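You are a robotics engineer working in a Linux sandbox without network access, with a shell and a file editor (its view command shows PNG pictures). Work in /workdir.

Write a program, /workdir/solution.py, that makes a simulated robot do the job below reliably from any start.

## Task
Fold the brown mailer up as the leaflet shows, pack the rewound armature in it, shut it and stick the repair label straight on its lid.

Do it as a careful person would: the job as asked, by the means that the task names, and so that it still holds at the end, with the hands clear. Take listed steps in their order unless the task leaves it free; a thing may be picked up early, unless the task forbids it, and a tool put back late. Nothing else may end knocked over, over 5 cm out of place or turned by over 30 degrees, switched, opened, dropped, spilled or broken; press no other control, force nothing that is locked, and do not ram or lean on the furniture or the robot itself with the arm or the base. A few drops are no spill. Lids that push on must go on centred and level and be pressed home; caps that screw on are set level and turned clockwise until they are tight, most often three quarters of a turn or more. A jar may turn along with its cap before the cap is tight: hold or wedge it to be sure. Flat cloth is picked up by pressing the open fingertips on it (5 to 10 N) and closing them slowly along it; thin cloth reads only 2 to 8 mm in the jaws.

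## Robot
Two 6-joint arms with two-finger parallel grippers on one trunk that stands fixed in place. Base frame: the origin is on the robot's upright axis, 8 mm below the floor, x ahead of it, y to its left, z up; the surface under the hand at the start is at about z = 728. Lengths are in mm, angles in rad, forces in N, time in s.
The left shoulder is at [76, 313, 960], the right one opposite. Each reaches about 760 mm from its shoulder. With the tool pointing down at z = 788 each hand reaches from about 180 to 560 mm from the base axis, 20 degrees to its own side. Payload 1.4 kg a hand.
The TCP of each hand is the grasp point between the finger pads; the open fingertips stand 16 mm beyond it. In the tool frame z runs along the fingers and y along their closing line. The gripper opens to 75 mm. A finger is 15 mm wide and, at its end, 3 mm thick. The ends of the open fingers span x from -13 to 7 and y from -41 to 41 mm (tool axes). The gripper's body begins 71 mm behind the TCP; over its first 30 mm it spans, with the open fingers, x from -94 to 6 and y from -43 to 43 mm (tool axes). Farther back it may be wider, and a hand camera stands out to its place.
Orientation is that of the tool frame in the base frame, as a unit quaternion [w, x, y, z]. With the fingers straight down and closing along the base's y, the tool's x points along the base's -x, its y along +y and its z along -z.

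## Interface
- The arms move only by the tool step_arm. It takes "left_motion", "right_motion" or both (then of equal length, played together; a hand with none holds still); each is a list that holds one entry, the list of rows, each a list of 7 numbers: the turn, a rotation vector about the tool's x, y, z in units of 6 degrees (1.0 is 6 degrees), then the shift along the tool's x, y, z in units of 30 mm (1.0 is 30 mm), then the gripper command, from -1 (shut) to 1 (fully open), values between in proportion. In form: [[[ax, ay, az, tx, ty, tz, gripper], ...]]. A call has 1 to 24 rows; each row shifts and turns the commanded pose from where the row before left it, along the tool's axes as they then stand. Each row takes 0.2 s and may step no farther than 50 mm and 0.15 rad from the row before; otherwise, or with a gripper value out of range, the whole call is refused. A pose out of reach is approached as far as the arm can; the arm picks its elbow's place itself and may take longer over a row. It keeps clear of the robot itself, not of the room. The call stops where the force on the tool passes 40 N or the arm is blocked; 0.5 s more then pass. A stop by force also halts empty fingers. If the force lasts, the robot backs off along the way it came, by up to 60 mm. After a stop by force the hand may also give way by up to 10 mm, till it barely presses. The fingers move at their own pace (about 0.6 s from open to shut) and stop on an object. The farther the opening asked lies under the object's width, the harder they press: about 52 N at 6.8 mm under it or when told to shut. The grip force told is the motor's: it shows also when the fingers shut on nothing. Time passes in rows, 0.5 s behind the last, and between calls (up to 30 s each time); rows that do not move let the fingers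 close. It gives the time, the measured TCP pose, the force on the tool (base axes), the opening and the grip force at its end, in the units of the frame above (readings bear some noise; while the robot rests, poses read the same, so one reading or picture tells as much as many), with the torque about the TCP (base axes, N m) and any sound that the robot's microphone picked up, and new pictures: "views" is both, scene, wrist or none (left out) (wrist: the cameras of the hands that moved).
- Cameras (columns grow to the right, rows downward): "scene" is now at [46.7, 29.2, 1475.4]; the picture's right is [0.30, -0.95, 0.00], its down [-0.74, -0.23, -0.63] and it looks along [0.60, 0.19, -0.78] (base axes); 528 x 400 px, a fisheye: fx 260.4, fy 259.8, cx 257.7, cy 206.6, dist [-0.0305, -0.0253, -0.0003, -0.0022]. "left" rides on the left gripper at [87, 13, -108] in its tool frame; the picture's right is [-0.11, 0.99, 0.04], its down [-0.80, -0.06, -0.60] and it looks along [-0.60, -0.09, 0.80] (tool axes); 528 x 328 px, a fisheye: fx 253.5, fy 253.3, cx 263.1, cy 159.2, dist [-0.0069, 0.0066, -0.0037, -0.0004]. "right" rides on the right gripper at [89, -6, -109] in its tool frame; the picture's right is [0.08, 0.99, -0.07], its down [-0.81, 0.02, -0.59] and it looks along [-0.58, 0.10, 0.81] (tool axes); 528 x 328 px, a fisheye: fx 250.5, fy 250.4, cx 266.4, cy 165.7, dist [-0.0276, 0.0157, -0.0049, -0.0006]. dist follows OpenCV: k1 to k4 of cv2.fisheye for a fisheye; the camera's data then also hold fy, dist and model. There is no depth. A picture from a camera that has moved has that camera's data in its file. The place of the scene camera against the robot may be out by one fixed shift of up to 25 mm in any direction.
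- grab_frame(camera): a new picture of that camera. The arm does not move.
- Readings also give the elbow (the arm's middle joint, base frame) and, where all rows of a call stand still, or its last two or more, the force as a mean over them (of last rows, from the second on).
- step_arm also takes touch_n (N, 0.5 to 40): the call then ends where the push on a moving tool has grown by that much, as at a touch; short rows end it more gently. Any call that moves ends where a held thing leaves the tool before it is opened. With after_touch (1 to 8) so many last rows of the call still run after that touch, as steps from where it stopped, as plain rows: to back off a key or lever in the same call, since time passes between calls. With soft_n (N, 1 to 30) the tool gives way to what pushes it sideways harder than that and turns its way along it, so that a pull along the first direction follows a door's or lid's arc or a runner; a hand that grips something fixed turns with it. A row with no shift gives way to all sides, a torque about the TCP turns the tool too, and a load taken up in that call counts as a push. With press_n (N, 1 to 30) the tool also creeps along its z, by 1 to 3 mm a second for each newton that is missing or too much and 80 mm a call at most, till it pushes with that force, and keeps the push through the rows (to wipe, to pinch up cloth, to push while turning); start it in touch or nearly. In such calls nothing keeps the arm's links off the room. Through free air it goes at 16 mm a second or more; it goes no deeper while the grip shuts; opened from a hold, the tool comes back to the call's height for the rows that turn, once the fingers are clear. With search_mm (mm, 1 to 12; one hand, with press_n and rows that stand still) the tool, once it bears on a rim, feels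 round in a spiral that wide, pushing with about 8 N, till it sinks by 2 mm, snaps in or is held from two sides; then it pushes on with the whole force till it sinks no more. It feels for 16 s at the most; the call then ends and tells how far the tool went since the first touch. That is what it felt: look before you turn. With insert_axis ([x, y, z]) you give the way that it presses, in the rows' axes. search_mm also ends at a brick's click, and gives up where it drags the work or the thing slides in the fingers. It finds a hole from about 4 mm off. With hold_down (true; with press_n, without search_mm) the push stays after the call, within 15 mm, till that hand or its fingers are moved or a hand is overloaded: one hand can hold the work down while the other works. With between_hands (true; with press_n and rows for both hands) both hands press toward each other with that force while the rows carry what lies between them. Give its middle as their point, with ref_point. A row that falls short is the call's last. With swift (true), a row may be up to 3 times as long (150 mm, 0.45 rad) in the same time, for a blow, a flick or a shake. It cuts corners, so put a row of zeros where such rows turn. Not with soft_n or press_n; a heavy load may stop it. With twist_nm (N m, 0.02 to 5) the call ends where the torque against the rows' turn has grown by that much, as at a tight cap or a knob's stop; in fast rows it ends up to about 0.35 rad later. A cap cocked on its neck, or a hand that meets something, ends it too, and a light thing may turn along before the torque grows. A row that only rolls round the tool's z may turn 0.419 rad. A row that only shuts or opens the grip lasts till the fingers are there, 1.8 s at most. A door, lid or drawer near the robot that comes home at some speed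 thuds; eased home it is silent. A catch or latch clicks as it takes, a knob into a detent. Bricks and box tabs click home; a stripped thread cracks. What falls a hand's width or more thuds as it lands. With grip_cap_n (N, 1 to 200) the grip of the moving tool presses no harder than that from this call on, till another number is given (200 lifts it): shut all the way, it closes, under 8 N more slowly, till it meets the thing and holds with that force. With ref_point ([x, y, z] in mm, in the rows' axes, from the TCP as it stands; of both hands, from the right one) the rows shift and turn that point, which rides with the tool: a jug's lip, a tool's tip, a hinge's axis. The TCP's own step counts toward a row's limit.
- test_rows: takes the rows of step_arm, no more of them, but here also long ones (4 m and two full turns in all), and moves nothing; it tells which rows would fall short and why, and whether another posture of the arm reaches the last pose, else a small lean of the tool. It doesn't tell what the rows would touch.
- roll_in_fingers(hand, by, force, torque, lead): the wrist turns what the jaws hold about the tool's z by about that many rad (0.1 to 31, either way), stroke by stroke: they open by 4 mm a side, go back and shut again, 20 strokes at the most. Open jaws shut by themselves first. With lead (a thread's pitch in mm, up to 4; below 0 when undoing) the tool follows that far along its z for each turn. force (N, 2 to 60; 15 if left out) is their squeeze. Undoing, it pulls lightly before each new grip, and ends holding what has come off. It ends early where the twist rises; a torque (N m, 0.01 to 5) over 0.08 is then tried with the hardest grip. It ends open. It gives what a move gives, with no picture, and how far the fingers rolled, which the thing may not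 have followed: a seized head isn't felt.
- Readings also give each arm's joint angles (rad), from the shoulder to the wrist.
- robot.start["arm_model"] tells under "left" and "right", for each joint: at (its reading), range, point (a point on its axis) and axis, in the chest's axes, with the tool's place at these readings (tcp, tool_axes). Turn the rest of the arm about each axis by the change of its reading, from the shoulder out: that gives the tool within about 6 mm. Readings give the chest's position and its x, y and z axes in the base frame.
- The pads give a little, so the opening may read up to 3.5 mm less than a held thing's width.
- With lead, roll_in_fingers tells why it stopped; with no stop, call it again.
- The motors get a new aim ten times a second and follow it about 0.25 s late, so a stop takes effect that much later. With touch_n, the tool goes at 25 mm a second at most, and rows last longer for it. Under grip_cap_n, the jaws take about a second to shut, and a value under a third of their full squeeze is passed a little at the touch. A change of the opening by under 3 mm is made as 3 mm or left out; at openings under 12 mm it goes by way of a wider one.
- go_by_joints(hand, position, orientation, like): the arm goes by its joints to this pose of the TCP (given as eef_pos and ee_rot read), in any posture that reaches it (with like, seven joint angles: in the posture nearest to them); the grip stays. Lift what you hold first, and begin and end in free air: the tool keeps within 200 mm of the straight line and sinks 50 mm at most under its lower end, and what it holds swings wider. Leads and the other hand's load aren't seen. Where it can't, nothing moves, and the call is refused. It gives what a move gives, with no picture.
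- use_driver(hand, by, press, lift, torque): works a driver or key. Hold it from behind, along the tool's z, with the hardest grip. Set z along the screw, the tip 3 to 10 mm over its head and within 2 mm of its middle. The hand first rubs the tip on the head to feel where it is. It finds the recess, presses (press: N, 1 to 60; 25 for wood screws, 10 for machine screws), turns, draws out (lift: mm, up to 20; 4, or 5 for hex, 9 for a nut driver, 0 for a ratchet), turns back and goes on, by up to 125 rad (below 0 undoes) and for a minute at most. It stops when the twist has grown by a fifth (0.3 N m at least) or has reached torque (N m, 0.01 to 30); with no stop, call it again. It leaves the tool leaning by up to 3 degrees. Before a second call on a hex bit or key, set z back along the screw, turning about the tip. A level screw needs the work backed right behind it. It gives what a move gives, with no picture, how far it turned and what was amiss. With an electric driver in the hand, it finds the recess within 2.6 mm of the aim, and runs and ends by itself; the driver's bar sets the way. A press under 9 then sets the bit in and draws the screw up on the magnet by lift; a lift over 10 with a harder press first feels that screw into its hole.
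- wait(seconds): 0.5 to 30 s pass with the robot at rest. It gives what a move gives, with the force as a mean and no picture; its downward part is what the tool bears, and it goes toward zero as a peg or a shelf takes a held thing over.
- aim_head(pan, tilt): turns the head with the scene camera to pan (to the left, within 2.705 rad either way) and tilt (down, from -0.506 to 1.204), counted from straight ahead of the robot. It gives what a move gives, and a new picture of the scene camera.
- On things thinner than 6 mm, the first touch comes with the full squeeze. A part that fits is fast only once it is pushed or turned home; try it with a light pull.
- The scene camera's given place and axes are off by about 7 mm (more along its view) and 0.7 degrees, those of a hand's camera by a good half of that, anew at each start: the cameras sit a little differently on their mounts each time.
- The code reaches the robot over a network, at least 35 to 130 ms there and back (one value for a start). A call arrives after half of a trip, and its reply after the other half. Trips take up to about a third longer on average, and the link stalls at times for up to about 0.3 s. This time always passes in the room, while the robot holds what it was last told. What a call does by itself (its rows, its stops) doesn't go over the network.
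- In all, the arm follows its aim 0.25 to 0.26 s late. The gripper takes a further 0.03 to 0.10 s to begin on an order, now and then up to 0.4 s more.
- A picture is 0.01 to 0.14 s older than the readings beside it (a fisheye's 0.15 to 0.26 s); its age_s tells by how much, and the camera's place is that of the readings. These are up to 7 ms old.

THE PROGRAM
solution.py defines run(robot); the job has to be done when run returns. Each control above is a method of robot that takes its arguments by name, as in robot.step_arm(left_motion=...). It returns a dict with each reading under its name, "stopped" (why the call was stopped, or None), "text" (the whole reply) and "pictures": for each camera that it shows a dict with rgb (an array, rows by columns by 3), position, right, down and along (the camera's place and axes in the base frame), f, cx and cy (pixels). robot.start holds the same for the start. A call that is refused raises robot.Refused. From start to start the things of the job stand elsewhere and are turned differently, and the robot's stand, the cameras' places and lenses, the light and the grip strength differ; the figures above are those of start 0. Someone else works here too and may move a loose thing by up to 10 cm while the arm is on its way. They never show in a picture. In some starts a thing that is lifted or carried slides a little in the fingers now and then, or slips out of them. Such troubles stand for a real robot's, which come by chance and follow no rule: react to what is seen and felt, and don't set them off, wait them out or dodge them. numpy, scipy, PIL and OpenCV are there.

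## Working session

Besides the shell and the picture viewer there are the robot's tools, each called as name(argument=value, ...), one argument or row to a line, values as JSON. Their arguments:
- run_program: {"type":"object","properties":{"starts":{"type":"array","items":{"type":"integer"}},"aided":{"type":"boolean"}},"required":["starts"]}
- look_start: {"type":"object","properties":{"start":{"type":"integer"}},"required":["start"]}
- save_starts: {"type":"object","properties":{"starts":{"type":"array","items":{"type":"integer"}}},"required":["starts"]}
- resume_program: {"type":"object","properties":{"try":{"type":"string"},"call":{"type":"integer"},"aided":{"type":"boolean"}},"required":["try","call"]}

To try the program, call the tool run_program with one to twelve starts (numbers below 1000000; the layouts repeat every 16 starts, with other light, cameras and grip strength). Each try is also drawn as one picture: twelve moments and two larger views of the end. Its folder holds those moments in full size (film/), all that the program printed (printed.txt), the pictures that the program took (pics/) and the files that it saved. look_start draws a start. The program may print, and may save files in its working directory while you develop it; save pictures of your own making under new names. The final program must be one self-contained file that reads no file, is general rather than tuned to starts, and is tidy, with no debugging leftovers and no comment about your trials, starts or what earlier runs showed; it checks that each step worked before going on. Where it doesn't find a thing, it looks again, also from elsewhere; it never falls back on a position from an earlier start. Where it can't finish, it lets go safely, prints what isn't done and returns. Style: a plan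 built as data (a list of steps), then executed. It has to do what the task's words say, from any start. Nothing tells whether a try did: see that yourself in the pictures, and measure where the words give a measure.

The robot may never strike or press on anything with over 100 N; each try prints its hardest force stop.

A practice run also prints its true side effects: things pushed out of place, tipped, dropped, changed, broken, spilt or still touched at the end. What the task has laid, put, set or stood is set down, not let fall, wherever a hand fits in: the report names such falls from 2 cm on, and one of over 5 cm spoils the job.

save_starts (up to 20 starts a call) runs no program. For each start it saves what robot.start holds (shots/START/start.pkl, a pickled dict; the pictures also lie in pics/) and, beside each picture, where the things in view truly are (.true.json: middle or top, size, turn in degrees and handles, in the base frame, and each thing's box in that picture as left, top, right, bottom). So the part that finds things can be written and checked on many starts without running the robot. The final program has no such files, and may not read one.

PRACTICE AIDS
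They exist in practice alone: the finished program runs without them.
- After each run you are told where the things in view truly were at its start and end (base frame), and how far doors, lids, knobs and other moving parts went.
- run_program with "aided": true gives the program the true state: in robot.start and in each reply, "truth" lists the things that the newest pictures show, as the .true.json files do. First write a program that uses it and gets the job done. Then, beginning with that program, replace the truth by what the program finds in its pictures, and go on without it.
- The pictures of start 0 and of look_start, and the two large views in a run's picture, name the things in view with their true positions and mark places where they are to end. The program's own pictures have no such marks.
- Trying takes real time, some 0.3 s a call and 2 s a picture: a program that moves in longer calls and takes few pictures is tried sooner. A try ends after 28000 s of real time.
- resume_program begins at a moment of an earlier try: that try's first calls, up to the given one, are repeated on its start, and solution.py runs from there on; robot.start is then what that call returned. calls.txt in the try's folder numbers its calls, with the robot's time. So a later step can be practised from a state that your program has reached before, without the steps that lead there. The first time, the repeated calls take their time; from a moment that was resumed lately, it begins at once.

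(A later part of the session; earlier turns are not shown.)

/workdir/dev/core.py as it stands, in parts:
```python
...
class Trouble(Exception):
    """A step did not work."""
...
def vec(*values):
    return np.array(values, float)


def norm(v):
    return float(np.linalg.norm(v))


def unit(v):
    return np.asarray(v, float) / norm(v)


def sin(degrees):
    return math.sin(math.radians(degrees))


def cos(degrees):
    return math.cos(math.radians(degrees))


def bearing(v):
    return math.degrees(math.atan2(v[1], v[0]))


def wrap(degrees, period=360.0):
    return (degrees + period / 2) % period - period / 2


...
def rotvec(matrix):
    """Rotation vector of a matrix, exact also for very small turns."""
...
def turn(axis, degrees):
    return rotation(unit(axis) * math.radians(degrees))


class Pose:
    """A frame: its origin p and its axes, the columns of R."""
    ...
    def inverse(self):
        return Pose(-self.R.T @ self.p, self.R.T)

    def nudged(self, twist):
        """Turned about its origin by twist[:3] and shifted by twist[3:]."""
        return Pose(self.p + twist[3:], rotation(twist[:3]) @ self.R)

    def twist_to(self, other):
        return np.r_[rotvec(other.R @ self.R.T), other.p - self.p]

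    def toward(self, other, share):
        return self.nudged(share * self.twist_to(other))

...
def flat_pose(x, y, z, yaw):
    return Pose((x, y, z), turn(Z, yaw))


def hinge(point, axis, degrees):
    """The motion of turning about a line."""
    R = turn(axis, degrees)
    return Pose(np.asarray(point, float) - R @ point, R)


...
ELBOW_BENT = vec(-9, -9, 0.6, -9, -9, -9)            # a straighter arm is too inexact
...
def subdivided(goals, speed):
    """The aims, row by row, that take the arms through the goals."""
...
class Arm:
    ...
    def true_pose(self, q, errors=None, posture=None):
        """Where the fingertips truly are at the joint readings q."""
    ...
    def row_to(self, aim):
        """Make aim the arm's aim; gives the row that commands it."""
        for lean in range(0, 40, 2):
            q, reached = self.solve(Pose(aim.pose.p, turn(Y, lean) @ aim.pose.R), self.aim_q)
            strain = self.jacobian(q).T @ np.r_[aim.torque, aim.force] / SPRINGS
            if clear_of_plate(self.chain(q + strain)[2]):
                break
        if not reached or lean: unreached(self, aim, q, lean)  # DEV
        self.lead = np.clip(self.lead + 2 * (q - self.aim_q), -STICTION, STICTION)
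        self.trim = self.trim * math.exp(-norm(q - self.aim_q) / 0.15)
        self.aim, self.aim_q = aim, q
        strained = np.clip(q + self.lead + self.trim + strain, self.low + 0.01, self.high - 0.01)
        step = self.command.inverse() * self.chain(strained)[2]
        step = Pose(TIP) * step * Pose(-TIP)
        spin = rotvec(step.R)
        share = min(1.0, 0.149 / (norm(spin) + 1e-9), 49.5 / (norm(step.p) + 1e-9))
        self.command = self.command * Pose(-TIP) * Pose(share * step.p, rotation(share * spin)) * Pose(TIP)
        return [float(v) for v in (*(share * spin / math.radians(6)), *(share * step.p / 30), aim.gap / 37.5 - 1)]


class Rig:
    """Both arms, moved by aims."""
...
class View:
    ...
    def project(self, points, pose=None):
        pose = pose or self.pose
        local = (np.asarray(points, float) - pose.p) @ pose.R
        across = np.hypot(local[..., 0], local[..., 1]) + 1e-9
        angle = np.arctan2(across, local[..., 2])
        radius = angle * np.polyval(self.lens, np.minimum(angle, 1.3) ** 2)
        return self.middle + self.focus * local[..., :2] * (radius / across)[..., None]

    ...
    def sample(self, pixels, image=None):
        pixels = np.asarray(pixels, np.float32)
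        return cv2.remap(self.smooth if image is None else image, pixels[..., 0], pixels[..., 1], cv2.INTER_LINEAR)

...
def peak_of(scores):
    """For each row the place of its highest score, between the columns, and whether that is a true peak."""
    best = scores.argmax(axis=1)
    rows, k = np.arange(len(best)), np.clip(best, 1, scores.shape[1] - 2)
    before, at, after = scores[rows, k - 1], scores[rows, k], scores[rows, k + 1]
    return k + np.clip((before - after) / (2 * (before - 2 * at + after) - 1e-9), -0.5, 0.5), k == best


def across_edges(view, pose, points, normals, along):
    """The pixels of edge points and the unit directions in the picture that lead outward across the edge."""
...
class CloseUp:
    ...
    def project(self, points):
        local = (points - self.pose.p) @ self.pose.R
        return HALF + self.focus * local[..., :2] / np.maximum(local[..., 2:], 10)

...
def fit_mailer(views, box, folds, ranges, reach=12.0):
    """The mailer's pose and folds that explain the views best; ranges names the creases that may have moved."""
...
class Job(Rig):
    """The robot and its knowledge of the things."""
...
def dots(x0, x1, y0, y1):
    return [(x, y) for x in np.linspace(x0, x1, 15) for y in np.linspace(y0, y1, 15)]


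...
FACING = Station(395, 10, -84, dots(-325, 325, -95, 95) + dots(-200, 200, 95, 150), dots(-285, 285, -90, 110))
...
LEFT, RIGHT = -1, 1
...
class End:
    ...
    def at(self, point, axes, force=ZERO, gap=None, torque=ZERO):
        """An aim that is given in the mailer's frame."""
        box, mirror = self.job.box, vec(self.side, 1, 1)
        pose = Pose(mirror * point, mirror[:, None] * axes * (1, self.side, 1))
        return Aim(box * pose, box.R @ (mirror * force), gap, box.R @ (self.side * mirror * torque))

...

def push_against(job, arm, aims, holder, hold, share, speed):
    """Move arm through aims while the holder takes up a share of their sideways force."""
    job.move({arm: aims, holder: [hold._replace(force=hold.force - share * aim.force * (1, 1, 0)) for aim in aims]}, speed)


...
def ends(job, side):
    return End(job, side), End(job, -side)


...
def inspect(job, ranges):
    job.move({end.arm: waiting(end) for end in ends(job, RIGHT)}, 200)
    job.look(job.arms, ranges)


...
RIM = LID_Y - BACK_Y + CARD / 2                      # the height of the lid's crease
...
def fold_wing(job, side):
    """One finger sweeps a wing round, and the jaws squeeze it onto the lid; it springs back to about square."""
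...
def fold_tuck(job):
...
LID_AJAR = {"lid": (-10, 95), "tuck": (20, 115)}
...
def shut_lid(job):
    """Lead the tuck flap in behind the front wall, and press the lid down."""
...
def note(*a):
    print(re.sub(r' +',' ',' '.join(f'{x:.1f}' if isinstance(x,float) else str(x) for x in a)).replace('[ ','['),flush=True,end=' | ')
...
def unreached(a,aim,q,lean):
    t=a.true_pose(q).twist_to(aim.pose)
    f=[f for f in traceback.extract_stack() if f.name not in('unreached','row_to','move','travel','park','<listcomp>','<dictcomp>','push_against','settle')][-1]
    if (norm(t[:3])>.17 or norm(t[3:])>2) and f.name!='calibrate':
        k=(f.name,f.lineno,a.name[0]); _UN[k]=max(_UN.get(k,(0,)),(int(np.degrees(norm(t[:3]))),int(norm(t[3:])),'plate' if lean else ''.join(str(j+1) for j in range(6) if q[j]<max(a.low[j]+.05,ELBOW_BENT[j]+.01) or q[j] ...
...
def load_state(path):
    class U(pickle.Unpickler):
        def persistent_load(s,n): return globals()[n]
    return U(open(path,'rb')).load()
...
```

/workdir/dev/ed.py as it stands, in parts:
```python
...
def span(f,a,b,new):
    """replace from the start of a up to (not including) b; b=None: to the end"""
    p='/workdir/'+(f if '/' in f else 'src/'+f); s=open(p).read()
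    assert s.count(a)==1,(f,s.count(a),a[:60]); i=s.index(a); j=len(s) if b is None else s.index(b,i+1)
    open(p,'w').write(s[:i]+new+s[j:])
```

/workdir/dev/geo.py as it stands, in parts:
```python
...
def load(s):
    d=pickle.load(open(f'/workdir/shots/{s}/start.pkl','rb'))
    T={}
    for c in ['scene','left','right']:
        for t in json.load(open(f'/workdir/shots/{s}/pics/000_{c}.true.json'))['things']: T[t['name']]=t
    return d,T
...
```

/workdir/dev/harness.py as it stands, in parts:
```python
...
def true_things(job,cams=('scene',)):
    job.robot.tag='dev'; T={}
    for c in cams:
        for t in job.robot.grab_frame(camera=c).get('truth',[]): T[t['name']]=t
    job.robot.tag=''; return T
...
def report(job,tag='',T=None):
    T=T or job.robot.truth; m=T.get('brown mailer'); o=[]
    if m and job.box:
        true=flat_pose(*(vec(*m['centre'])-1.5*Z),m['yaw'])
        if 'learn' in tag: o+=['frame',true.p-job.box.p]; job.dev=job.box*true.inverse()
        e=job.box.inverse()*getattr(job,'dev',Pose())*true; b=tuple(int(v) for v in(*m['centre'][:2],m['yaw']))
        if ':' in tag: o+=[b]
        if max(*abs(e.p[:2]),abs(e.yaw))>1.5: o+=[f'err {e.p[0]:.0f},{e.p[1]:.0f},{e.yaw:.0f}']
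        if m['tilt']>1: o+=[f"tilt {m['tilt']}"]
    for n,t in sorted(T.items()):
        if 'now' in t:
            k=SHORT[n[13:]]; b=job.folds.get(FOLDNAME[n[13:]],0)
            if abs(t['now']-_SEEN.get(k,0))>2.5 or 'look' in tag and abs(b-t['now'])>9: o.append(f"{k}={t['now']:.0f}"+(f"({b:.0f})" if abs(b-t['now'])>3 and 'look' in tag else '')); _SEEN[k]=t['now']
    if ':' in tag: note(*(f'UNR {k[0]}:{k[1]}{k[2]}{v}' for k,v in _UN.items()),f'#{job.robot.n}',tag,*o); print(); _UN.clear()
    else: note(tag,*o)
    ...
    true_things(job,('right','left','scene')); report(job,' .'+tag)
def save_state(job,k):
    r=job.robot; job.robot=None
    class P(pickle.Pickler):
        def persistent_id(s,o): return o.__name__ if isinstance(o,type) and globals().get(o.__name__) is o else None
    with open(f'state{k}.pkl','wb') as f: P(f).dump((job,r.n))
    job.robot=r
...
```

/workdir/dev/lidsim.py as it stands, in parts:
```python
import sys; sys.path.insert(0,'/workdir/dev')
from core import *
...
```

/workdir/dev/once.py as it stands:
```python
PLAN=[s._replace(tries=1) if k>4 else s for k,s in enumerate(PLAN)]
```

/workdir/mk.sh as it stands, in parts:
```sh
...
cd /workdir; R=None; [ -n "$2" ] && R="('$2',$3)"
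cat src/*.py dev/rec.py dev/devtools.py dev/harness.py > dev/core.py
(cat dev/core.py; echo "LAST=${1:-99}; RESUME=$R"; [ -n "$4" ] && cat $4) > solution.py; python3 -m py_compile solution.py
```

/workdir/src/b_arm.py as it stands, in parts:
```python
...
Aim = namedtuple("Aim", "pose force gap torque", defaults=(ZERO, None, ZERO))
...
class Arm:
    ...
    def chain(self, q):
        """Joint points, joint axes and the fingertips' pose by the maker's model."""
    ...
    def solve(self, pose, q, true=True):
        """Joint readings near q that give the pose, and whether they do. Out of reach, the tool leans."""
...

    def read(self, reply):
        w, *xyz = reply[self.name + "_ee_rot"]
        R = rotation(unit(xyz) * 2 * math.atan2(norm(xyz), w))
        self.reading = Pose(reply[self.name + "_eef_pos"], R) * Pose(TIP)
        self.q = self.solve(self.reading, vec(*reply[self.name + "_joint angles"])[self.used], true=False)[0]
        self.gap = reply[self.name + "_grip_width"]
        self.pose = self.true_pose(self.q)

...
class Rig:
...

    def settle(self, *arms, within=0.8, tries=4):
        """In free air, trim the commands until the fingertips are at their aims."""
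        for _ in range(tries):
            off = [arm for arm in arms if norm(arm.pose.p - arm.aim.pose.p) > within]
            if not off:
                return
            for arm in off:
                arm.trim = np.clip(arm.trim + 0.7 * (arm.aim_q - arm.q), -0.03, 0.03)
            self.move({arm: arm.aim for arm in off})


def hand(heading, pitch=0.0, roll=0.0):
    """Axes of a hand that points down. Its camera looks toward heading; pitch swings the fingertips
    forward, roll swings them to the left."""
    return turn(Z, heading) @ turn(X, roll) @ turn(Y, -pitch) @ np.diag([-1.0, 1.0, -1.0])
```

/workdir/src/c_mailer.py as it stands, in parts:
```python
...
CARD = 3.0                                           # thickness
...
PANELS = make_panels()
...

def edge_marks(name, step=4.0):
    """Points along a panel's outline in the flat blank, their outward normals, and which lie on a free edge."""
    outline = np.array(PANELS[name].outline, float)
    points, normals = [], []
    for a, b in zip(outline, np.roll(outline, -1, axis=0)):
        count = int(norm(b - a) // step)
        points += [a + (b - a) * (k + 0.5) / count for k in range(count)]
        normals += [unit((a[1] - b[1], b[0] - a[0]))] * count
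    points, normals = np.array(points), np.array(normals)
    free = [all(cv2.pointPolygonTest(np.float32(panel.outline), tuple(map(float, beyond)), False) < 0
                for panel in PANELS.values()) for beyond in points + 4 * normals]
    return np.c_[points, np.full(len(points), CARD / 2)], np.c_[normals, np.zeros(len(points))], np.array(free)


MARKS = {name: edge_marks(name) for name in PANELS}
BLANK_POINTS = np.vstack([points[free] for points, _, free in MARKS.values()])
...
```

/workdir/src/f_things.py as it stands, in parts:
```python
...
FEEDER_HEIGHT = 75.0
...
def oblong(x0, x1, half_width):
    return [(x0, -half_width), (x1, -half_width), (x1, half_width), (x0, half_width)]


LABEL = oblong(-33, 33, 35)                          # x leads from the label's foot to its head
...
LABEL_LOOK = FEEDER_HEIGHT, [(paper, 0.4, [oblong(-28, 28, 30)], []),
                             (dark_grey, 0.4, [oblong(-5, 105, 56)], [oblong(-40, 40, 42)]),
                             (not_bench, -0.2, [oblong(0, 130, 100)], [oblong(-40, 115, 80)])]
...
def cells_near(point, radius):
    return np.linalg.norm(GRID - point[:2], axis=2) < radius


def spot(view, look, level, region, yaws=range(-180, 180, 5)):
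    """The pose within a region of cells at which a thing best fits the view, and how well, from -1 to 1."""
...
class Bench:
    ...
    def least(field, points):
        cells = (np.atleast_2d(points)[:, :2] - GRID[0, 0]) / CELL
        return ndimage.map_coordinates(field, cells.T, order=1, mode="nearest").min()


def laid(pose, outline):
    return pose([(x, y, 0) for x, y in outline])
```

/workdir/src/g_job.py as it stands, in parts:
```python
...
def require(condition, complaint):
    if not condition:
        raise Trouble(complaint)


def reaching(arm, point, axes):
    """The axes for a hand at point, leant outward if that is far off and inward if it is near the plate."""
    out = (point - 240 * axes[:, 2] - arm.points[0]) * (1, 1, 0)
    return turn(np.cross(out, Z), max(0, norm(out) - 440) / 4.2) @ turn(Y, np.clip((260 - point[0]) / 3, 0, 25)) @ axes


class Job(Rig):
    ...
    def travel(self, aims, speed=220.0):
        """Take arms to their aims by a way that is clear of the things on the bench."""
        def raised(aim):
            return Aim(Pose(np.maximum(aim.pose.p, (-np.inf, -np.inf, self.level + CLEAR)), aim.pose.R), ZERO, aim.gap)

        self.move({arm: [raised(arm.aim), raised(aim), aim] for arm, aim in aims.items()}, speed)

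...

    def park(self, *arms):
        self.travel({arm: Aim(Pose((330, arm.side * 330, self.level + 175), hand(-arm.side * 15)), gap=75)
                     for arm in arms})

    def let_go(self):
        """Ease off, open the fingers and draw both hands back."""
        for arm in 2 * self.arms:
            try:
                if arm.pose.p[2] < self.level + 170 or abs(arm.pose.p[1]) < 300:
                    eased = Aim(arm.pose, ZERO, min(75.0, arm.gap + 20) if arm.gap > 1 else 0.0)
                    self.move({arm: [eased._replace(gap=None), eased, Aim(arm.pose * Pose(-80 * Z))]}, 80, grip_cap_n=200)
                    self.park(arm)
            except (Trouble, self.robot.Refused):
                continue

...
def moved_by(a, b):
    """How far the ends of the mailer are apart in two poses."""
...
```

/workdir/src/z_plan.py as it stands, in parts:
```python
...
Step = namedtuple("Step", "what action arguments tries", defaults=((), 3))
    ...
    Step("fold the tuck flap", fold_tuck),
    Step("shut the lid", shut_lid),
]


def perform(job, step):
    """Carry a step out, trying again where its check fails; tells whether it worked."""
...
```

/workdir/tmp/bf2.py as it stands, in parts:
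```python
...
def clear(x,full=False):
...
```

View /workdir/tmp/a.png

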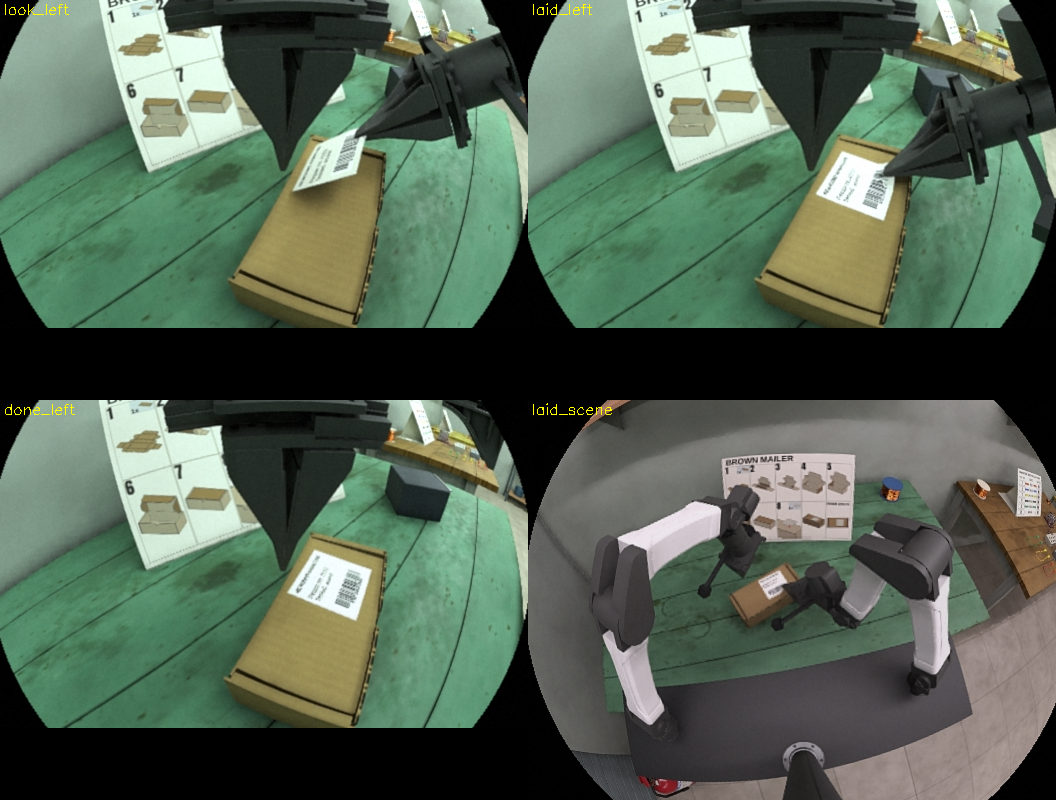

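```bash
cd /workdir && python3 dev/labreach.py; cat > tmp/t.py <<'EOF'
import sys; sys.path.insert(0,'dev'); from geo import *
for k in range(0,32,3):
    d,T=load(k); l=T.get('repair label'); m=T['brown mailer']
    if l: print(k,l['size'],round(l['centre'][2]-m['centre'][2]+1.5,1),l['tilt'],T['label feeder']['size'],end=' | ')
EOF
python3 tmp/t.py; cat src/h_place.py
```

```text
0 +1/-25:35-80 +1/0:35-80 +1/25:50-80 +1/45:50-80 -1/-25:-- -1/0:50-80 -1/25:50-80 -1/45:35-80
1 +1/-25:60-80 +1/0:60-80 +1/25:60-80 +1/45:-- -1/-25:-- -1/0:60-80 -1/25:50-80 -1/45:50-80
2 +1/-25:35-80 +1/0:35-80 +1/25:35-80 +1/45:-- -1/-25:35-80 -1/0:35-80 -1/25:35-70 -1/45:35-60
3 +1/-25:50-80 +1/0:60-80 +1/25:60-80 +1/45:-- -1/-25:50-80 -1/0:50-80 -1/25:50-80 -1/45:50-80
4 +1/-25:35-80 +1/0:35-80 +1/25:-- +1/45:-- -1/-25:35-80 -1/0:35-80 -1/25:35-80 -1/45:35-70
5 +1/-25:-- +1/0:35-80 +1/25:35-80 +1/45:35-80 -1/-25:-- -1/0:-- -1/25:-- -1/45:--
6 +1/-25:35-35 +1/0:-- +1/25:-- +1/45:-- -1/-25:35-70 -1/0:35-35 -1/25:-- -1/45:--
7 +1/-25:-- +1/0:35-80 +1/25:35-80 +1/45:50-80 -1/-25:-- -1/0:-- -1/25:-- -1/45:--
8 +1/-25:-- +1/0:-- +1/25:80-80 +1/45:-- -1/-25:-- -1/0:80-80 -1/25:60-80 -1/45:60-80
9 +1/-25:35-70 +1/0:35-80 +1/25:35-80 +1/45:35-80 -1/-25:-- -1/0:35-80 -1/25:35-80 -1/45:35-80
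10 +1/-25:50-80 +1/0:-- +1/25:-- +1/45:-- -1/-25:35-80 -1/0:35-80 -1/25:35-80 -1/45:--
11 +1/-25:35-50 +1/0:35-80 +1/25:35-80 +1/45:35-80 -1/-25:-- -1/0:35-80 -1/25:35-80 -1/45:35-80
12 +1/-25:35-80 +1/0:35-80 +1/25:-- +1/45:-- -1/-25:35-80 -1/0:35-80 -1/25:35-80 -1/45:35-50
13 +1/-25:35-80 +1/0:35-80 +1/25:35-80 +1/45:35-80 -1/-25:-- -1/0:35-80 -1/25:35-80 -1/45:35-80
14 +1/-25:35-80 +1/0:35-80 +1/25:35-80 +1/45:35-80 -1/-25:35-80 -1/0:35-80 -1/25:35-80 -1/45:35-80
15 +1/-25:35-80 +1/0:35-80 +1/25:35-80 +1/45:35-80 -1/-25:-- -1/0:35-80 -1/25:35-80 -1/45:35-80
box -8 +1/-25:-- +1/0:-- +1/25:-- +1/45:-- -1/-25:50-80 -1/0:25-80 -1/25:-- -1/45:--
box 0 +1/-25:-- +1/0:-- +1/25:-- +1/45:-- -1/-25:50-80 -1/0:35-80 -1/25:25-60 -1/45:--
box 8 +1/-25:35-80 +1/0:-- +1/25:-- +1/45:-- -1/-25:50-80 -1/0:35-80 -1/25:25-70 -1/45:--
0 [70.0, 66.0, 0.0] 75.5 0 [120.0, 118.0, 75.0] | 3 [70.0, 66.0, 0.0] 75.5 0 [120.0, 118.0, 75.0] | # ---------------------------------------------------------------- making room

MIDDLE = vec(0, 22, 0)                               # of the flat blank, which lies within 232 of it
RING = [(245 * cos(angle), 22 + 245 * sin(angle)) for angle in range(0, 360, 5)]


def dots(x0, x1, y0, y1):
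    return [(x, y) for x in np.linspace(x0, x1, 15) for y in np.linspace(y0, y1, 15)]


# The long walls are folded with the lid to the robot's left, all else with the lid away from it. For each:
# the handiest pose, the room needed among things that stand, and the room needed among things that lie.
Station = namedtuple("Station", "x y yaw room low_room")
SIDEWAYS = Station(352, -45, -14, RING + dots(-90, 130, -290, -100), RING + dots(-40, 90, 240, 295))
FACING = Station(395, 10, -84, dots(-325, 325, -95, 95) + dots(-200, 200, 95, 150), dots(-285, 285, -90, 110))


def best_place(job, station):
    """The pose nearest to the station's own that has room."""
    def cost(pose):
        short = min(15, job.bench.least(job.bench.clearance, laid(pose, station.room)))
        loose = min(60, job.bench.least(job.bench.support, pose.p))
        return norm((pose.p[:2] - station[:2]) * (2.5, 1)) - 40 * short - 10 * loose

    return min((flat_pose(station.x + dx, station.y + dy, job.level, station.yaw)
                for dx in range(-30, 41, 10) for dy in range(-150, 181, 10)), key=cost)


def wake(job):
    for arm in job.arms:
        job.jump(arm, Pose(arm.pose.p + 5 * Z, arm.pose.R))
    job.survey()


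def learn_roughly(job):
    job.calibrate(FEW_SHOTS)


def learn_exactly(job):
    job.calibrate(MANY_SHOTS)


def clear_way(job):
    """Choose where to fold, and set the armature aside if it lies there."""
    job.survey()
    job.sideways, job.facing = best_place(job, SIDEWAYS), best_place(job, FACING)
    note("places", job.sideways.p, job.facing.p)  # DEV
    sweep = np.vstack([job.box(BLANK_POINTS), laid(job.sideways, SIDEWAYS.low_room)])
    used = job.bench.cover([cv2.convexHull(np.float32(points[:, :2]))[:, 0]
                            for points in (sweep, laid(job.facing, FACING.low_room))])
    room = CELL * ndimage.distance_transform_edt(~used)
    axis = [(x, 0) for x in range(-80, 81, 20)]
    if job.bench.least(room, laid(job.armature, axis)) > CORE:
        return
    room = np.minimum.reduce([room, job.bench.clearance, job.bench.support])

    def cost(pose):
        free = min(45, job.bench.least(room, laid(pose, axis)))
        return norm(pose.p - job.armature.p) + abs(pose.p[0] - 370) + 0.5 * abs(wrap(pose.yaw - 90, 180)) - 50 * free

    aside = min((flat_pose(x, y, job.level, yaw) for x in range(290, 520, 20) for y in range(-560, 561, 20)
                 for yaw in (-45, 0, 45, 90)), key=cost)
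    note("aside", aside.p, aside.yaw, job.bench.least(room, laid(aside, axis)))  # DEV
    set_armature_aside(job, aside)


def notch_pairs(sense):
    """Opposite notches of the blank's outline, for the left and the right hand, by which it turns in that sense."""
    pairs = [[(141, -53, 0), (-141, 53, 0)], [(0, -99, 0), (92, 192, 0)],
             [(141, -53, 0), (-92, 192, 0)], [(-141, -53, 0), (92, 192, 0)]]
    return [np.array(pair[::order]) * (sense, 1, 1) for pair in pairs for order in (1, -1)]


def plan_slide(job, goal):
    """The ways of both hands' fingertips, as rows of pairs of points, that bring the blank nearest to goal."""
    start = job.box * Pose(MIDDLE)
    twist = start.twist_to(goal * Pose(MIDDLE))
    pairs = notch_pairs(math.copysign(1, twist[2]))
    if norm(twist[3:]) > 50:                                     # there is room to turn it only at the goal
        twist[:3], pairs = 0, notch_pairs(1) + notch_pairs(-1)

    def ways(notches, share):
        return np.array([start.nudged(part * twist)(notches - MIDDLE) for part in np.linspace(0, share, 9)])

    def merit(choice):
        way = ways(*choice)
        points = way.reshape(-1, 3)
        margins = (job.bench.least(job.bench.support, points) - 25, job.bench.least(job.bench.clearance, points) - 70,
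                   540 - np.linalg.norm((way - [arm.points[0] for arm in job.arms])[..., :2], axis=2).max(),
                   (way[:, 0, 1] - way[:, 1, 1]).min() - 215, points[:, 0].min() - 235)
        return 30 * choice[1] + np.minimum(margins, 0).sum() + 0.01 * min(margins)

    return ways(*max(((notches, share) for notches in pairs for share in np.linspace(0.15, 1, 18)), key=merit))


def slide_blank(job, goal):
    """Set the shut fingertips on the bench in two opposite notches of the blank, and carry it along between them."""
    way = plan_slide(job, goal)
    ways = {job.left: way[:, 0], job.right: way[:, 1]}

    def beside(arm, k, off=0.0, height=0.0, down=0.0, inward=0.0, onward=0.0):
        out = unit(ways[arm][k] - way[k].mean(axis=0))
        point = ways[arm][k] + off * out + height * Z
        force = onward * unit(np.gradient(ways[arm], axis=0)[k]) - inward * out - down * Z
        return Aim(Pose(point, reaching(arm, point, hand(-15 * arm.side, 0, -12 * arm.side))), force, 0)

    job.travel({arm: beside(arm, 0, 18, 25) for arm in job.arms})
    for arm, rise in job.touch_down({arm: beside(arm, 0, 18) for arm in job.arms}, 4).items():
        ways[arm] = ways[arm] + rise * Z
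    job.move({arm: [beside(arm, 0, down=4, inward=4),
                    *(beside(arm, k, down=4, inward=3, onward=2.5) for k in range(len(way)))] for arm in job.arms}, 70)
    line = unit(way[-1, 0] - way[-1, 1])
    for _ in range(3):                                           # friction holds the soft wrists back
        lags = np.array([(arm.aim.pose.p - arm.pose.p) * (1, 1, 0) for arm in job.arms])
        lags -= np.outer((lags - lags.mean(axis=0)) @ line, line)
        if max(map(norm, lags)) < 4:
            break
        job.move({arm: arm.aim._replace(force=arm.aim.force + lag / max(5, norm(lag) / 2.5))
                  for arm, lag in zip(job.arms, lags)})
    job.move({arm: [beside(arm, -1, 8), beside(arm, -1, 14, 25)] for arm in job.arms}, 70)
    job.park(*job.arms)


def turn_sideways(job):
    for tolerance in range(10, 32, 2):
        job.find_blank()
        note(*job.box.p[:2].astype(int), int(job.box.yaw))  # DEV
        if moved_by(job.box, job.sideways) < tolerance:
            return
        slide_blank(job, job.sideways)
    raise Trouble("the blank could not be slid into place")

Traceback (most recent call last):
  File "/workdir/tmp/t.py", line 4, in <module>
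    if l: print(k,l['size'],round(l['centre'][2]-m['centre'][2]+1.5,1),l['tilt'],T['label feeder']['size'],end=' | ')
                                                                                 ~^^^^^^^^^^^^^^^^
KeyError: 'label feeder'
```

```bash
cd /workdir && cat > dev/dry.py <<'EOF'
# kinematic dry run: arms follow their aims exactly; no pictures
import sys; sys.path.insert(0,'/workdir/dev')
import core; from core import *
class Fake:
    Refused=KeyError; truth={}; n=0
    def wait(s,**k): pass
WORST={}
def unreached(a,aim,q,lean):
    t=a.true_pose(q).twist_to(aim.pose)
    f=[f for f in traceback.extract_stack() if f.name not in('unreached','row_to','move','travel','park','<listcomp>','<dictcomp>','push_against','settle','follow')][-1]
    k=(f.name,a.name[0]); v=(int(np.degrees(norm(t[:3]))),int(norm(t[3:])),'P' if lean else ''.join(str(j+1) for j in range(6) if q[j]<max(a.low[j]+.05,ELBOW_BENT[j]+.01) or q[j]>a.high[j]-.05))
    if v[0]>2: WORST[k]=max(WORST.get(k,(0,)),v)
TRACE=[]
def move(self,aims,speed=150.,pause=0,**o):
    paths={arm:[p] if isinstance(p,Aim) else list(p) for arm,p in aims.items()}
    for st in subdivided([{arm:p[min(k,len(p)-1)] for arm,p in paths.items()} for k in range(max(map(len,paths.values())))],300):
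        for arm,aim in st.items(): arm.row_to(aim); arm.q=arm.aim_q; arm.pose=arm.true_pose(arm.q); arm.gap=max(aim.gap,2.2)
        TRACE.append([(a.q,a.pose) for a in self.arms])
core.unreached=unreached; Rig.move=move; Rig.settle=lambda *a,**k:None; Job.look=lambda *a:None
core.require=core.peek=core.note=lambda *a,**k:None
def job_at(path):
    job,_=load_state(path); job.robot=Fake(); job.lid_bent=0; WORST.clear(); TRACE.clear(); return job
def worst(): return ' '.join(f'{k[0]}.{k[1]}:{v[0]}/{v[1]}/{v[2]}' for k,v in WORST.items())
EOF
cat > tmp/t.py <<'EOF'
import sys; sys.path.insert(0,'dev'); from dry import *
for x,y,yaw in ((395,10,-84),(405,124,-85),(395,10,-70),(420,10,-70),(395,-50,-76),(410,-50,-74),(400,-100,-82),(400,-100,-76),(400,-140,-86)):
    job=job_at('runs/087_start16/state13.pkl'); job.box=flat_pose(x,y,job.level,yaw)
    fold_wing(job,LEFT); fold_wing(job,RIGHT); fold_tuck(job); job.folds['lid']=0; shut_lid(job); print(x,y,yaw,worst())
EOF
python3 tmp/t.py
```

```text
395 10 -84 fold_tuck.l:4/0/4
405 124 -85 fold_tuck.l:3/0/4
395 10 -70 grip_tuck.r:5/0/4 fold_wing.r:6/0/4 fold_tuck.l:5/0/4 bend_flap.r:29/16/34 leave.r:12/1/3 inspect.r:11/1/3
420 10 -70 grip_tuck.r:8/0/4 fold_wing.r:18/8/34 inspect.r:16/1/3 fold_tuck.l:3/0/4 bend_flap.r:34/17/34 carry_down.r:3/0/3 press_lid.r:3/0/3 leave.r:17/1/3
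395 -50 -76 grip_tuck.r:5/0/4 fold_wing.r:5/0/4 bend_flap.r:16/11/34 bend_flap.l:4/0/3 leave.r:7/0/3 inspect.r:9/6/34
410 -50 -74 grip_tuck.r:8/0/4 fold_wing.r:8/0/4 inspect.r:11/1/3 bend_flap.r:30/18/34 bend_flap.l:6/0/3 leave.r:12/1/3
400 -100 -82 grip_tuck.r:5/0/4 fold_wing.r:5/0/4 bend_flap.r:4/0/34 bend_flap.l:13/1/3 leave.r:4/0/34 inspect.r:10/9/34
400 -100 -76 grip_tuck.r:11/0/46 fold_wing.r:10/0/4 inspect.r:22/18/34 bend_flap.r:15/10/34 bend_flap.l:10/1/3 leave.r:15/10/34
400 -140 -86 grip_tuck.r:7/0/4 fold_wing.r:7/0/4 bend_flap.r:4/0/4 bend_flap.l:19/2/3 leave.r:8/7/34 inspect.r:3/0/4
```

```bash
cd /workdir && cat > src/m_label.py <<'EOF'
# ---------------------------------------------------------------- the label

LABEL_PLACE = flat_pose(20, 1.5, RIM + 0.5, 90)      # on the shut mailer
LIP = vec(-11, 0, 0)                                 # the label overhangs its feeder from here
OVERHANG = 22.0
LAYING = 35.0                                        # the hand's slope when it lays the label
HAND_CORNERS = np.array([(x, y, z) for x, half, z in ((6, 43, -87), (-94, 43, -87), (6, 43, -117), (-94, 43, -117),
                                                      (105, 25, -110), (105, 25, -145)) for y in (-half, half)])


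def fit_label(views, guess, doubt):
    """The label's pose, within doubt of a guess, and the share of its outline that was found there."""
    points, normals = outline_marks(LABEL, 3)
    pose = guess
    for reach in (16, 9, 5, 3):
        steps, edges = np.arange(-reach - 1, reach + 1.01, 0.5), []
        for view in views:
            pixels, across = across_edges(view, pose.inverse() * view.pose, points, normals, np.cross(normals, Z))
            blue = view.sample(pixels[:, None] + steps[None, :, None] * across[:, None])[..., 2]
            beyond = np.maximum.accumulate(blue[:, ::-1], axis=1)[:, ::-1]       # so that the print does not count
            scores = (beyond[:, :-4] - beyond[:, 4:]) / np.percentile(blue, 95)
            place, good = peak_of(scores)
            good &= (scores.max(axis=1) > 0.15) & (beyond[:, 0] > 0.6 * np.percentile(blue, 95))
            edges.append((view, points[good], (pixels + (steps[2] + 0.5 * place)[:, None] * across)[good], across[good]))

        def misses(twist):
            moved = pose.nudged(twist)
            return np.concatenate([*(((view.project(moved(marks)) - seen) * across).sum(axis=1)
                                     for view, marks, seen, across in edges), guess.twist_to(moved) / doubt])

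        fit = least_squares(misses, np.zeros(6), loss="soft_l1", f_scale=reach / 5, x_scale=(0.02, 0.02, 0.02, 1, 1, 1))
        pose = pose.nudged(fit.x)
    return pose, np.sum(abs(fit.fun[:-6]) < 1.5) / len(points) / len(views)


LYING = (0.002, 0.002, 0.1, 10, 10, 0.3)             # the doubt about a label that lies at a known height
HANGING = (0.1, 0.1, 0.1, 6, 6, 4)


def pinching(corner, skew, spin):
    """The hand's pose in the frame of the flat label, which it holds by a corner of its foot."""
    axes = turn(Z, -skew) @ hand(-90, 0, 90) @ turn(Z, spin)
    return Pose(LIP + (-8 - abs(skew) / 8, 25 * corner, 0), axes) * Pose(3 * X)


def sloped(slope):
    return hinge(LIP, Y, slope)


def leeway(job, pose):
    """How far the right arm keeps from its limits and from the robot's own body, in mm or half degrees."""
    arm, margins = job.right, []
    for raised in (pose, Pose(70 * Z) * pose):
        q, reached = max((arm.solve(raised, vec(0, 0.5, 1.5, 1, 1.57, spin)) for spin in (-1.5, 1.5)),
                         key=lambda solution: solution[1])
        corners = raised(HAND_CORNERS)
        x, _, z = np.vstack([corners, arm.chain(q)[0][3:]]).T
        off_plate = np.hypot(np.maximum(x - 160, 0), np.maximum(z - 893, 0))
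        margins += [99 if reached else -99, *(off_plate[:-3] - 10), *(off_plate[-3:] - 45),
                    *(np.linalg.norm((corners - arm.points[0])[:, :2], axis=1) - 60),
                    *(2 * np.degrees(np.minimum(q - np.maximum(arm.low, ELBOW_BENT), arm.high - q)))]
    return min(margins)


def choose_pinch(job):
    """A way to hold the label, the slope at which to take it, and a pose of the mailer at which it can be laid."""
    places = [job.box, job.facing, *(flat_pose(FACING.x, -10, job.level, yaw) for yaw in (-84, -74, -64, -56))]
    places = [place for place in places if place is job.box
              or job.bench.least(job.bench.clearance, laid(place, dots(-150, 150, -50, 50))) > 20]
    choices = []
    for spin in (0, 180):
        for skew in (-25, -12, 0, 12, 25):
            held = pinching(1 if skew > 0 else -1, skew, spin)
            taking = [(min(20, leeway(job, job.label * sloped(slope) * held)) - abs(slope - 50) / 4, slope)
                      for slope in (40, 50, 60, 68)]
            laying = [(min(14, leeway(job, place * LABEL_PLACE * sloped(LAYING) * held))
                       - moved_by(place, job.box) ** 0.4, k) for k, place in enumerate(places)]
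            choices.append((max(taking)[0] + max(laying)[0] - abs(skew) / 5, held, max(taking)[1], places[max(laying)[1]]))
    note("pinch", [int(c[0]) for c in choices])  # DEV
    return max(choices, key=lambda choice: choice[0])[1:]


def carry_mailer(job, goal):
    """Slide the folded mailer to goal between the fingertips of both hands."""
    start, both, axes = job.box, ends(job, RIGHT), hand(90, 15, 25)

    def clamping(end, share, onward):
        first, last, now = (pose * start.inverse() * end.at((103, 0, 30), axes).pose
                            for pose in (start, goal, start.toward(goal, share)))
        inward = -end.side * start.toward(goal, share).R[:, 0]
        return Aim(now, 6 * inward + onward * (last.p - first.p) / (norm(last.p - first.p) + 3))

    job.move({end.arm: [end.at((x, 0, z), axes, gap=0) for x, z in ((150, 100), (120, 30))] for end in both})
    job.move({end.arm: [clamping(end, 0, 0), *(clamping(end, share, 1.3) for share in np.linspace(0, 1, 5))]
              for end in both}, 60)
    job.box = goal
    job.move({end.arm: [end.at((x, 0, z), axes) for x, z in ((105, 30), (120, 30), (150, 100))] for end in both}, 80)
    inspect(job, LID_AJAR)


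def find_label(job):
    """Find the label on its feeder from above, and again from close by."""
    arm, top = job.right, job.level + FEEDER_HEIGHT + 0.6
    for _ in range(3):
        job.park(*job.arms)
        pose, score = spot(job.view(), LABEL_LOOK, job.level, job.within_reach & cells_near(job.label.p, 250))
        point = vec(*(pose if score > 0.55 else job.label).p[:2], top)
        job.travel({arm: Aim(Pose(point, reaching(arm, point, hand(bearing(point - arm.points[0]))))
                             * Pose((-15, 0, -85)), gap=75)})
        view = job.view(arm)
        pose, score = spot(view, LABEL_LOOK, job.level, cells_near(point, 140))
        pose, found = fit_label([view], flat_pose(*pose.p[:2], top, pose.yaw), LYING)
        note("label", pose.p, pose.yaw, float(score), float(found)); label_report(job, pose)  # DEV
        if score > 0.5 and found > 0.6:
            job.label = pose
            return
    raise Trouble("the label was not found")


def take_label(job):
    """Curl a corner of the label's overhang up between the jaws, and peel the label off its feeder from there."""
    arm = job.right
    find_label(job)
    held, slope, place = choose_pinch(job)
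    note(slope, place.p, place.yaw)  # DEV
    if place is not job.box:
        carry_mailer(job, place)
        find_label(job)

    def curling(share, gap, below=0.0, above=0.0):
        edge = sloped(share * slope)(LIP - OVERHANG * X) - sloped(slope)(LIP - OVERHANG * X)
        return Aim(job.label * Pose(edge + above * Z) * sloped(slope) * Pose((gap / 2 - below) * Z) * held, gap=gap)

    def peeling(rise, twist, pull):
        twisted = hinge(held.p, X, math.copysign(twist, held.p[1]))
        return Aim(job.label * Pose(rise * Z) * sloped(slope) * twisted * held, pull * Z, 0)

    job.swing(arm, curling(0, 70, 5, 90))
    job.move({arm: curling(0, 70, 5, 35)})
    job.settle(arm)
    job.move({arm: curling(0, 70, 5)}, 60)
    job.settle(arm)
    job.move({arm: [curling(0, 65), curling(0.3, 48), curling(0.6, 30), curling(1, 0)]}, 40, pause=2, grip_cap_n=200)
    for twist in (8, 14, 20):
        job.move({arm: [peeling(0, 0, 5), peeling(3, twist, 5), peeling(30, twist, 1)]}, 30)
        note("peel", job.label.inverse()(arm.pose.p), arm.gap)  # DEV
        if arm.pose.p[2] > arm.aim.pose.p[2] - 6:
            break
    else:
        job.move({arm: peeling(0, 0, 0)}, 60)
        raise Trouble("the label did not come off")
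    job.move({arm: peeling(90, 0, 0)}, 70)
    job.label_held = held


def over_label(job, x, y, z, force=0.0, gap=0.0):
    """The left hand's aim above the label's place."""
    return Aim(job.box * LABEL_PLACE * Pose((x, y, z), hand(-60, 15)), -force * Z, gap)


def watch_label(job):
    """Two views of the label's place by the left hand, from which the mailer's pose is learnt anew."""
    views = []
    for x, y, heading in ((75, 25, -45), (30, 10, -105)):
        job.move({job.left: Aim(job.box * LABEL_PLACE * Pose((x, y, 95), hand(heading, 5, 0)), gap=75)}, pause=1)
        views.append(job.view(job.left))
    job.box = fit_mailer(views, job.box, job.folds, {})[0]
    report(job, " look")  # DEV
    return views


def lay_label(job):
    """See how the label sits in the jaws, lay it on the lid head first, and tack it down before letting go."""
    (left, right), reach = job.arms, 33 - LIP[0]

    def laying(angle, above=0.0, back=0.0, gap=0.0):
        swing = Pose((reach * (1 - cos(angle)), 0, reach * sin(angle) + above))
        return Aim(job.box * LABEL_PLACE * swing * sloped(LAYING) * job.label_held * Pose(-back * Z), gap=gap)

    job.move({right: [laying(40, 80), laying(40, 15)]})
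    job.travel({left: over_label(job, 60, 120, 110)})
    for _ in range(3):
        job.settle(right)
        expected, grip = right.pose * job.label_held.inverse(), job.label_held.p
        seen, found = fit_label(watch_label(job), expected, HANGING)
        off = expected.inverse() * seen
        note("in hand", off.p, np.degrees(rotvec(off.R)), float(found)); label_report(job, seen)  # DEV
        require(found > 0.4, "the label is not in the hand")
        slip = Pose(off(grip) - grip) * hinge(grip, Z, math.degrees(rotvec(off.R)[2]))
        job.label_held = slip.inverse() * job.label_held
        before = right.aim.pose
        job.move({right: laying(40, 15)}, 60)
        if norm(before.twist_to(right.aim.pose) * (100, 100, 100, 1, 1, 1)) < 4:
            break
    job.settle(right)
    job.move({right: [laying(angle) for angle in (40, 30, 20, 10, 2)]}, 40)
    label_report(job)  # DEV
    job.move({left: [over_label(job, 20, 20, 70), over_label(job, 8, 0, 20)]})
    job.move({left: [over_label(job, 8, 0, 0), over_label(job, 8, 0, 0, 6)]}, 40, pause=2)
    label_report(job)  # DEV
    job.move({right: [laying(2, gap=12), laying(2, back=32, gap=12)]}, 40)
    job.move({right: laying(2, 60, 50, 12), left: over_label(job, 8, 0, 12)})
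    job.swing(right, job.parked(right))


def press_label(job):
    """Press the label on all over, and see that it sits straight."""
    job.travel({job.left: over_label(job, 0, 0, 12)})
    for x, y in ((0, 0), (0, -23), (-22, -23), (-22, 0), (-22, 23), (0, 23), (22, 23), (22, 0), (22, -23)):
        job.move({job.left: [over_label(job, x, y, z, force) for z, force in ((12, 0), (0, 0), *3 * [(0, 6)], (12, 0))]}, 70)
    views = watch_label(job)
    seen, found = fit_label(views, job.box * LABEL_PLACE, LYING)
    off = (job.box * LABEL_PLACE).inverse() * seen
    note("stuck", off.p, off.yaw, float(found)); label_report(job)  # DEV
    job.park(job.left)
    require(found > 0.6 and abs(off.yaw) < 5 and norm(off.p) < 10, "the label is not straight in its place")


EOF
cat > tmp/e.py <<'EOF'
import sys; sys.path.insert(0,'dev'); from ed import *
span('c_mailer.py','def edge_marks(','MARKS = {','''def outline_marks(outline, step):
    """Points along a clockwise outline, and their outward normals."""
    corners, points, normals = np.c_[outline, np.zeros(len(outline))], [], []
    for a, b in zip(corners, np.roll(corners, -1, axis=0)):
        count = int(norm(b - a) // step)
        points += [a + (b - a) * (k + 0.5) / count for k in range(count)]
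        normals += [unit(np.cross(Z, b - a))] * count
    return np.array(points), np.array(normals)


def edge_marks(name):
    """The marks of a panel in the flat blank, and which of them lie on a free edge."""
    points, normals = outline_marks(PANELS[name].outline, 4)
    free = [all(cv2.pointPolygonTest(np.float32(panel.outline), (float(x), float(y)), False) < 0
                for panel in PANELS.values()) for x, y, _ in points + 4 * normals]
    return points + CARD / 2 * Z, normals, np.array(free)


''')
sub('f_things.py',"[(x0, -half_width), (x1, -half_width), (x1, half_width), (x0, half_width)]","[(x0, half_width), (x1, half_width), (x1, -half_width), (x0, -half_width)]")
span('g_job.py','    def park(','    def let_go','''    def parked(self, arm):
        return Aim(Pose((330, arm.side * 330, self.level + 175), hand(-arm.side * 15)), gap=75)

    def park(self, *arms):
        self.travel({arm: self.parked(arm) for arm in arms})

''')
sub('b_arm.py','''    def read(self, reply):''','''    def solve_afresh(self, pose):
        """The same, with the hand turned either way."""
        return max((self.solve(pose, vec(0, 0.5, 1.5, 1, 1.57, spin)) for spin in (-1.5, 1.5)), key=lambda found: found[1])

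    def read(self, reply):''')
sub('b_arm.py','''    def settle(self''','''    def swing(self, arm, aim):
        """Go to an aim that is far round from the last one, with all joints turning evenly."""
        first, last = arm.aim_q, arm.solve_afresh(aim.pose)[0]
        way = [Pose(arm.aim.pose.toward(aim.pose, share).p, arm.true_pose(first + share * (last - first)).R)
               for share in np.linspace(0.125, 0.875, 7)]
        self.move({arm: [*map(Aim, way), aim]}, 200)

    def settle(self''')
sub('m_label.py','''max((arm.solve(raised, vec(0, 0.5, 1.5, 1, 1.57, spin)) for spin in (-1.5, 1.5)),
                         key=lambda solution: solution[1])''','arm.solve_afresh(raised)')
sub('z_plan.py','''shut_lid),
''','''shut_lid),
    Step("take the label", take_label),
    Step("lay the label on the lid", lay_label),
    Step("press the label on", press_label),
''')
sub('dev/harness.py','def save_state(','''def label_report(job,seen=None):
    T={**job.robot.truth,**({} if seen else true_things(job,('left','scene')))}; t=T.get('repair label'); true=flat_pose(*t['centre'],t['yaw']+90); m=T['brown mailer lid']
    if seen: e=seen.inverse()*job.dev*true; note('lab.err',e.p,wrap((job.dev*true).yaw-bearing(seen.R[:,1])+90),'tilt',t['tilt'])
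    else:
        b=true_box(T); e=(b*LABEL_PLACE).inverse()*true; note('LAB',e.p,e.yaw,'tilt',t['tilt'],'z',np.array(t['foot_top_z'])-b.p[2],'lid',m['now'])
def true_box(T):
    w=T['brown mailer front wall']; yaw=bearing(-vec(*w['axis'])); return flat_pose(*(w['pivot']+46.4*turn(Z,yaw)[:,1]-1.5*Z),yaw)
def save_state(''')
sub('dev/harness.py',"true=flat_pose(*(vec(*m['centre'])-1.5*Z),m['yaw'])\n","true=flat_pose(*(vec(*m['centre'])-1.5*Z),m['yaw']) if job.folds.get('lid',0)<60 else true_box(T)\n")
sub('dev/harness.py',"for v in(*m['centre'][:2],m['yaw']))","for v in(*true.p[:2],true.yaw))")
EOF
python3 tmp/e.py; ./mk.sh 99 098_start16 17 dev/once.py; cat > tmp/t.py <<'EOF'
import sys; sys.path.insert(0,'dev'); from dry import *
import time
core.find_label=lambda job:None; core.label_report=core.report=lambda *a:None
core.fit_label=lambda v,g,d:(g,1); core.fit_mailer=lambda v,b,*a:(b,{}); Job.view=lambda *a:None
for k,(x,y,h) in enumerate([(393,-305,17),(325,-393,-12),(546,-177,4),(336,-315,-4),(428,-301,-19),(468,-492,34),(635,-89,-18),(413,-435,36),(262,-366,-16),(492,-316,28),(414,-255,-32),(581,-209,37),(509,-291,-17),(467,-336,15),(488,-410,-8),(502,-206,26)]):
    job=job_at('runs/098_start16/state17.pkl'); job.box=flat_pose(400,125 if k in(0,3,10) else 10,job.level,-84); job.facing=flat_pose(395,130 if k in(0,3,10) else 10,job.level,-84); job.label=flat_pose(x,y,job.level+75.6,h)
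    t=time.time(); held,slope,place=choose_pinch(job); t=time.time()-t
    print(k,held.p[:2],'c',int(np.sign(held.R[1,0])),slope,place.p[:2],round(place.yaw),int(leeway(job,job.label*sloped(slope)*held)),int(leeway(job,place*LABEL_PLACE*sloped(35)*held)),f'{t:.0f}s',end=' ')
    core.choose_pinch=lambda job:(held,slope,place); take_label(job); lay_label(job); press_label(job); print(worst(),flush=True)
EOF
python3 tmp/t.py
```

```text
0 [-19. -28.] c -1 50 [400. 125.] -84 21 43 2s 
1 [-19. -28.] c -1 60 [400.  10.] -84 23 34 2s watch_label.l:6/0/3
2 [-19. -28.] c -1 50 [400.  10.] -84 86 34 2s watch_label.l:6/0/3
3 [-21.1  22.1] c -1 50 [400. 125.] -84 24 34 2s 
4 [-19. -28.] c -1 50 [400.  10.] -84 51 34 2s watch_label.l:6/0/3
5 [-19. -22.] c 1 50 [395. -10.] -74 71 22 2s watch_label.l:5/0/3
6 [-19. -28.] c -1 50 [400.  10.] -84 37 34 2s watch_label.l:6/0/3
7 [-19. -22.] c 1 50 [395. -10.] -74 89 22 2s watch_label.l:5/0/3
8 [-23.4  22.3] c -1 68 [400.  10.] -84 18 53 3s watch_label.l:6/0/3
9 [-21.1  22.1] c -1 50 [400.  10.] -84 23 42 2s watch_label.l:6/0/3
10 [-19. -28.] c -1 50 [400. 125.] -84 65 43 2s 
11 [-21.1  22.1] c -1 50 [400.  10.] -84 28 42 2s watch_label.l:6/0/3
12 [-19. -28.] c -1 50 [400.  10.] -84 89 34 2s watch_label.l:6/0/3
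13 [-19. -28.] c -1 50 [400.  10.] -84 19 34 2s watch_label.l:6/0/3
14 [-19. -28.] c -1 50 [400.  10.] -84 51 34 2s watch_label.l:6/0/3
15 [-19. -28.] c -1 50 [400.  10.] -84 34 34 2s watch_label.l:6/0/3
```

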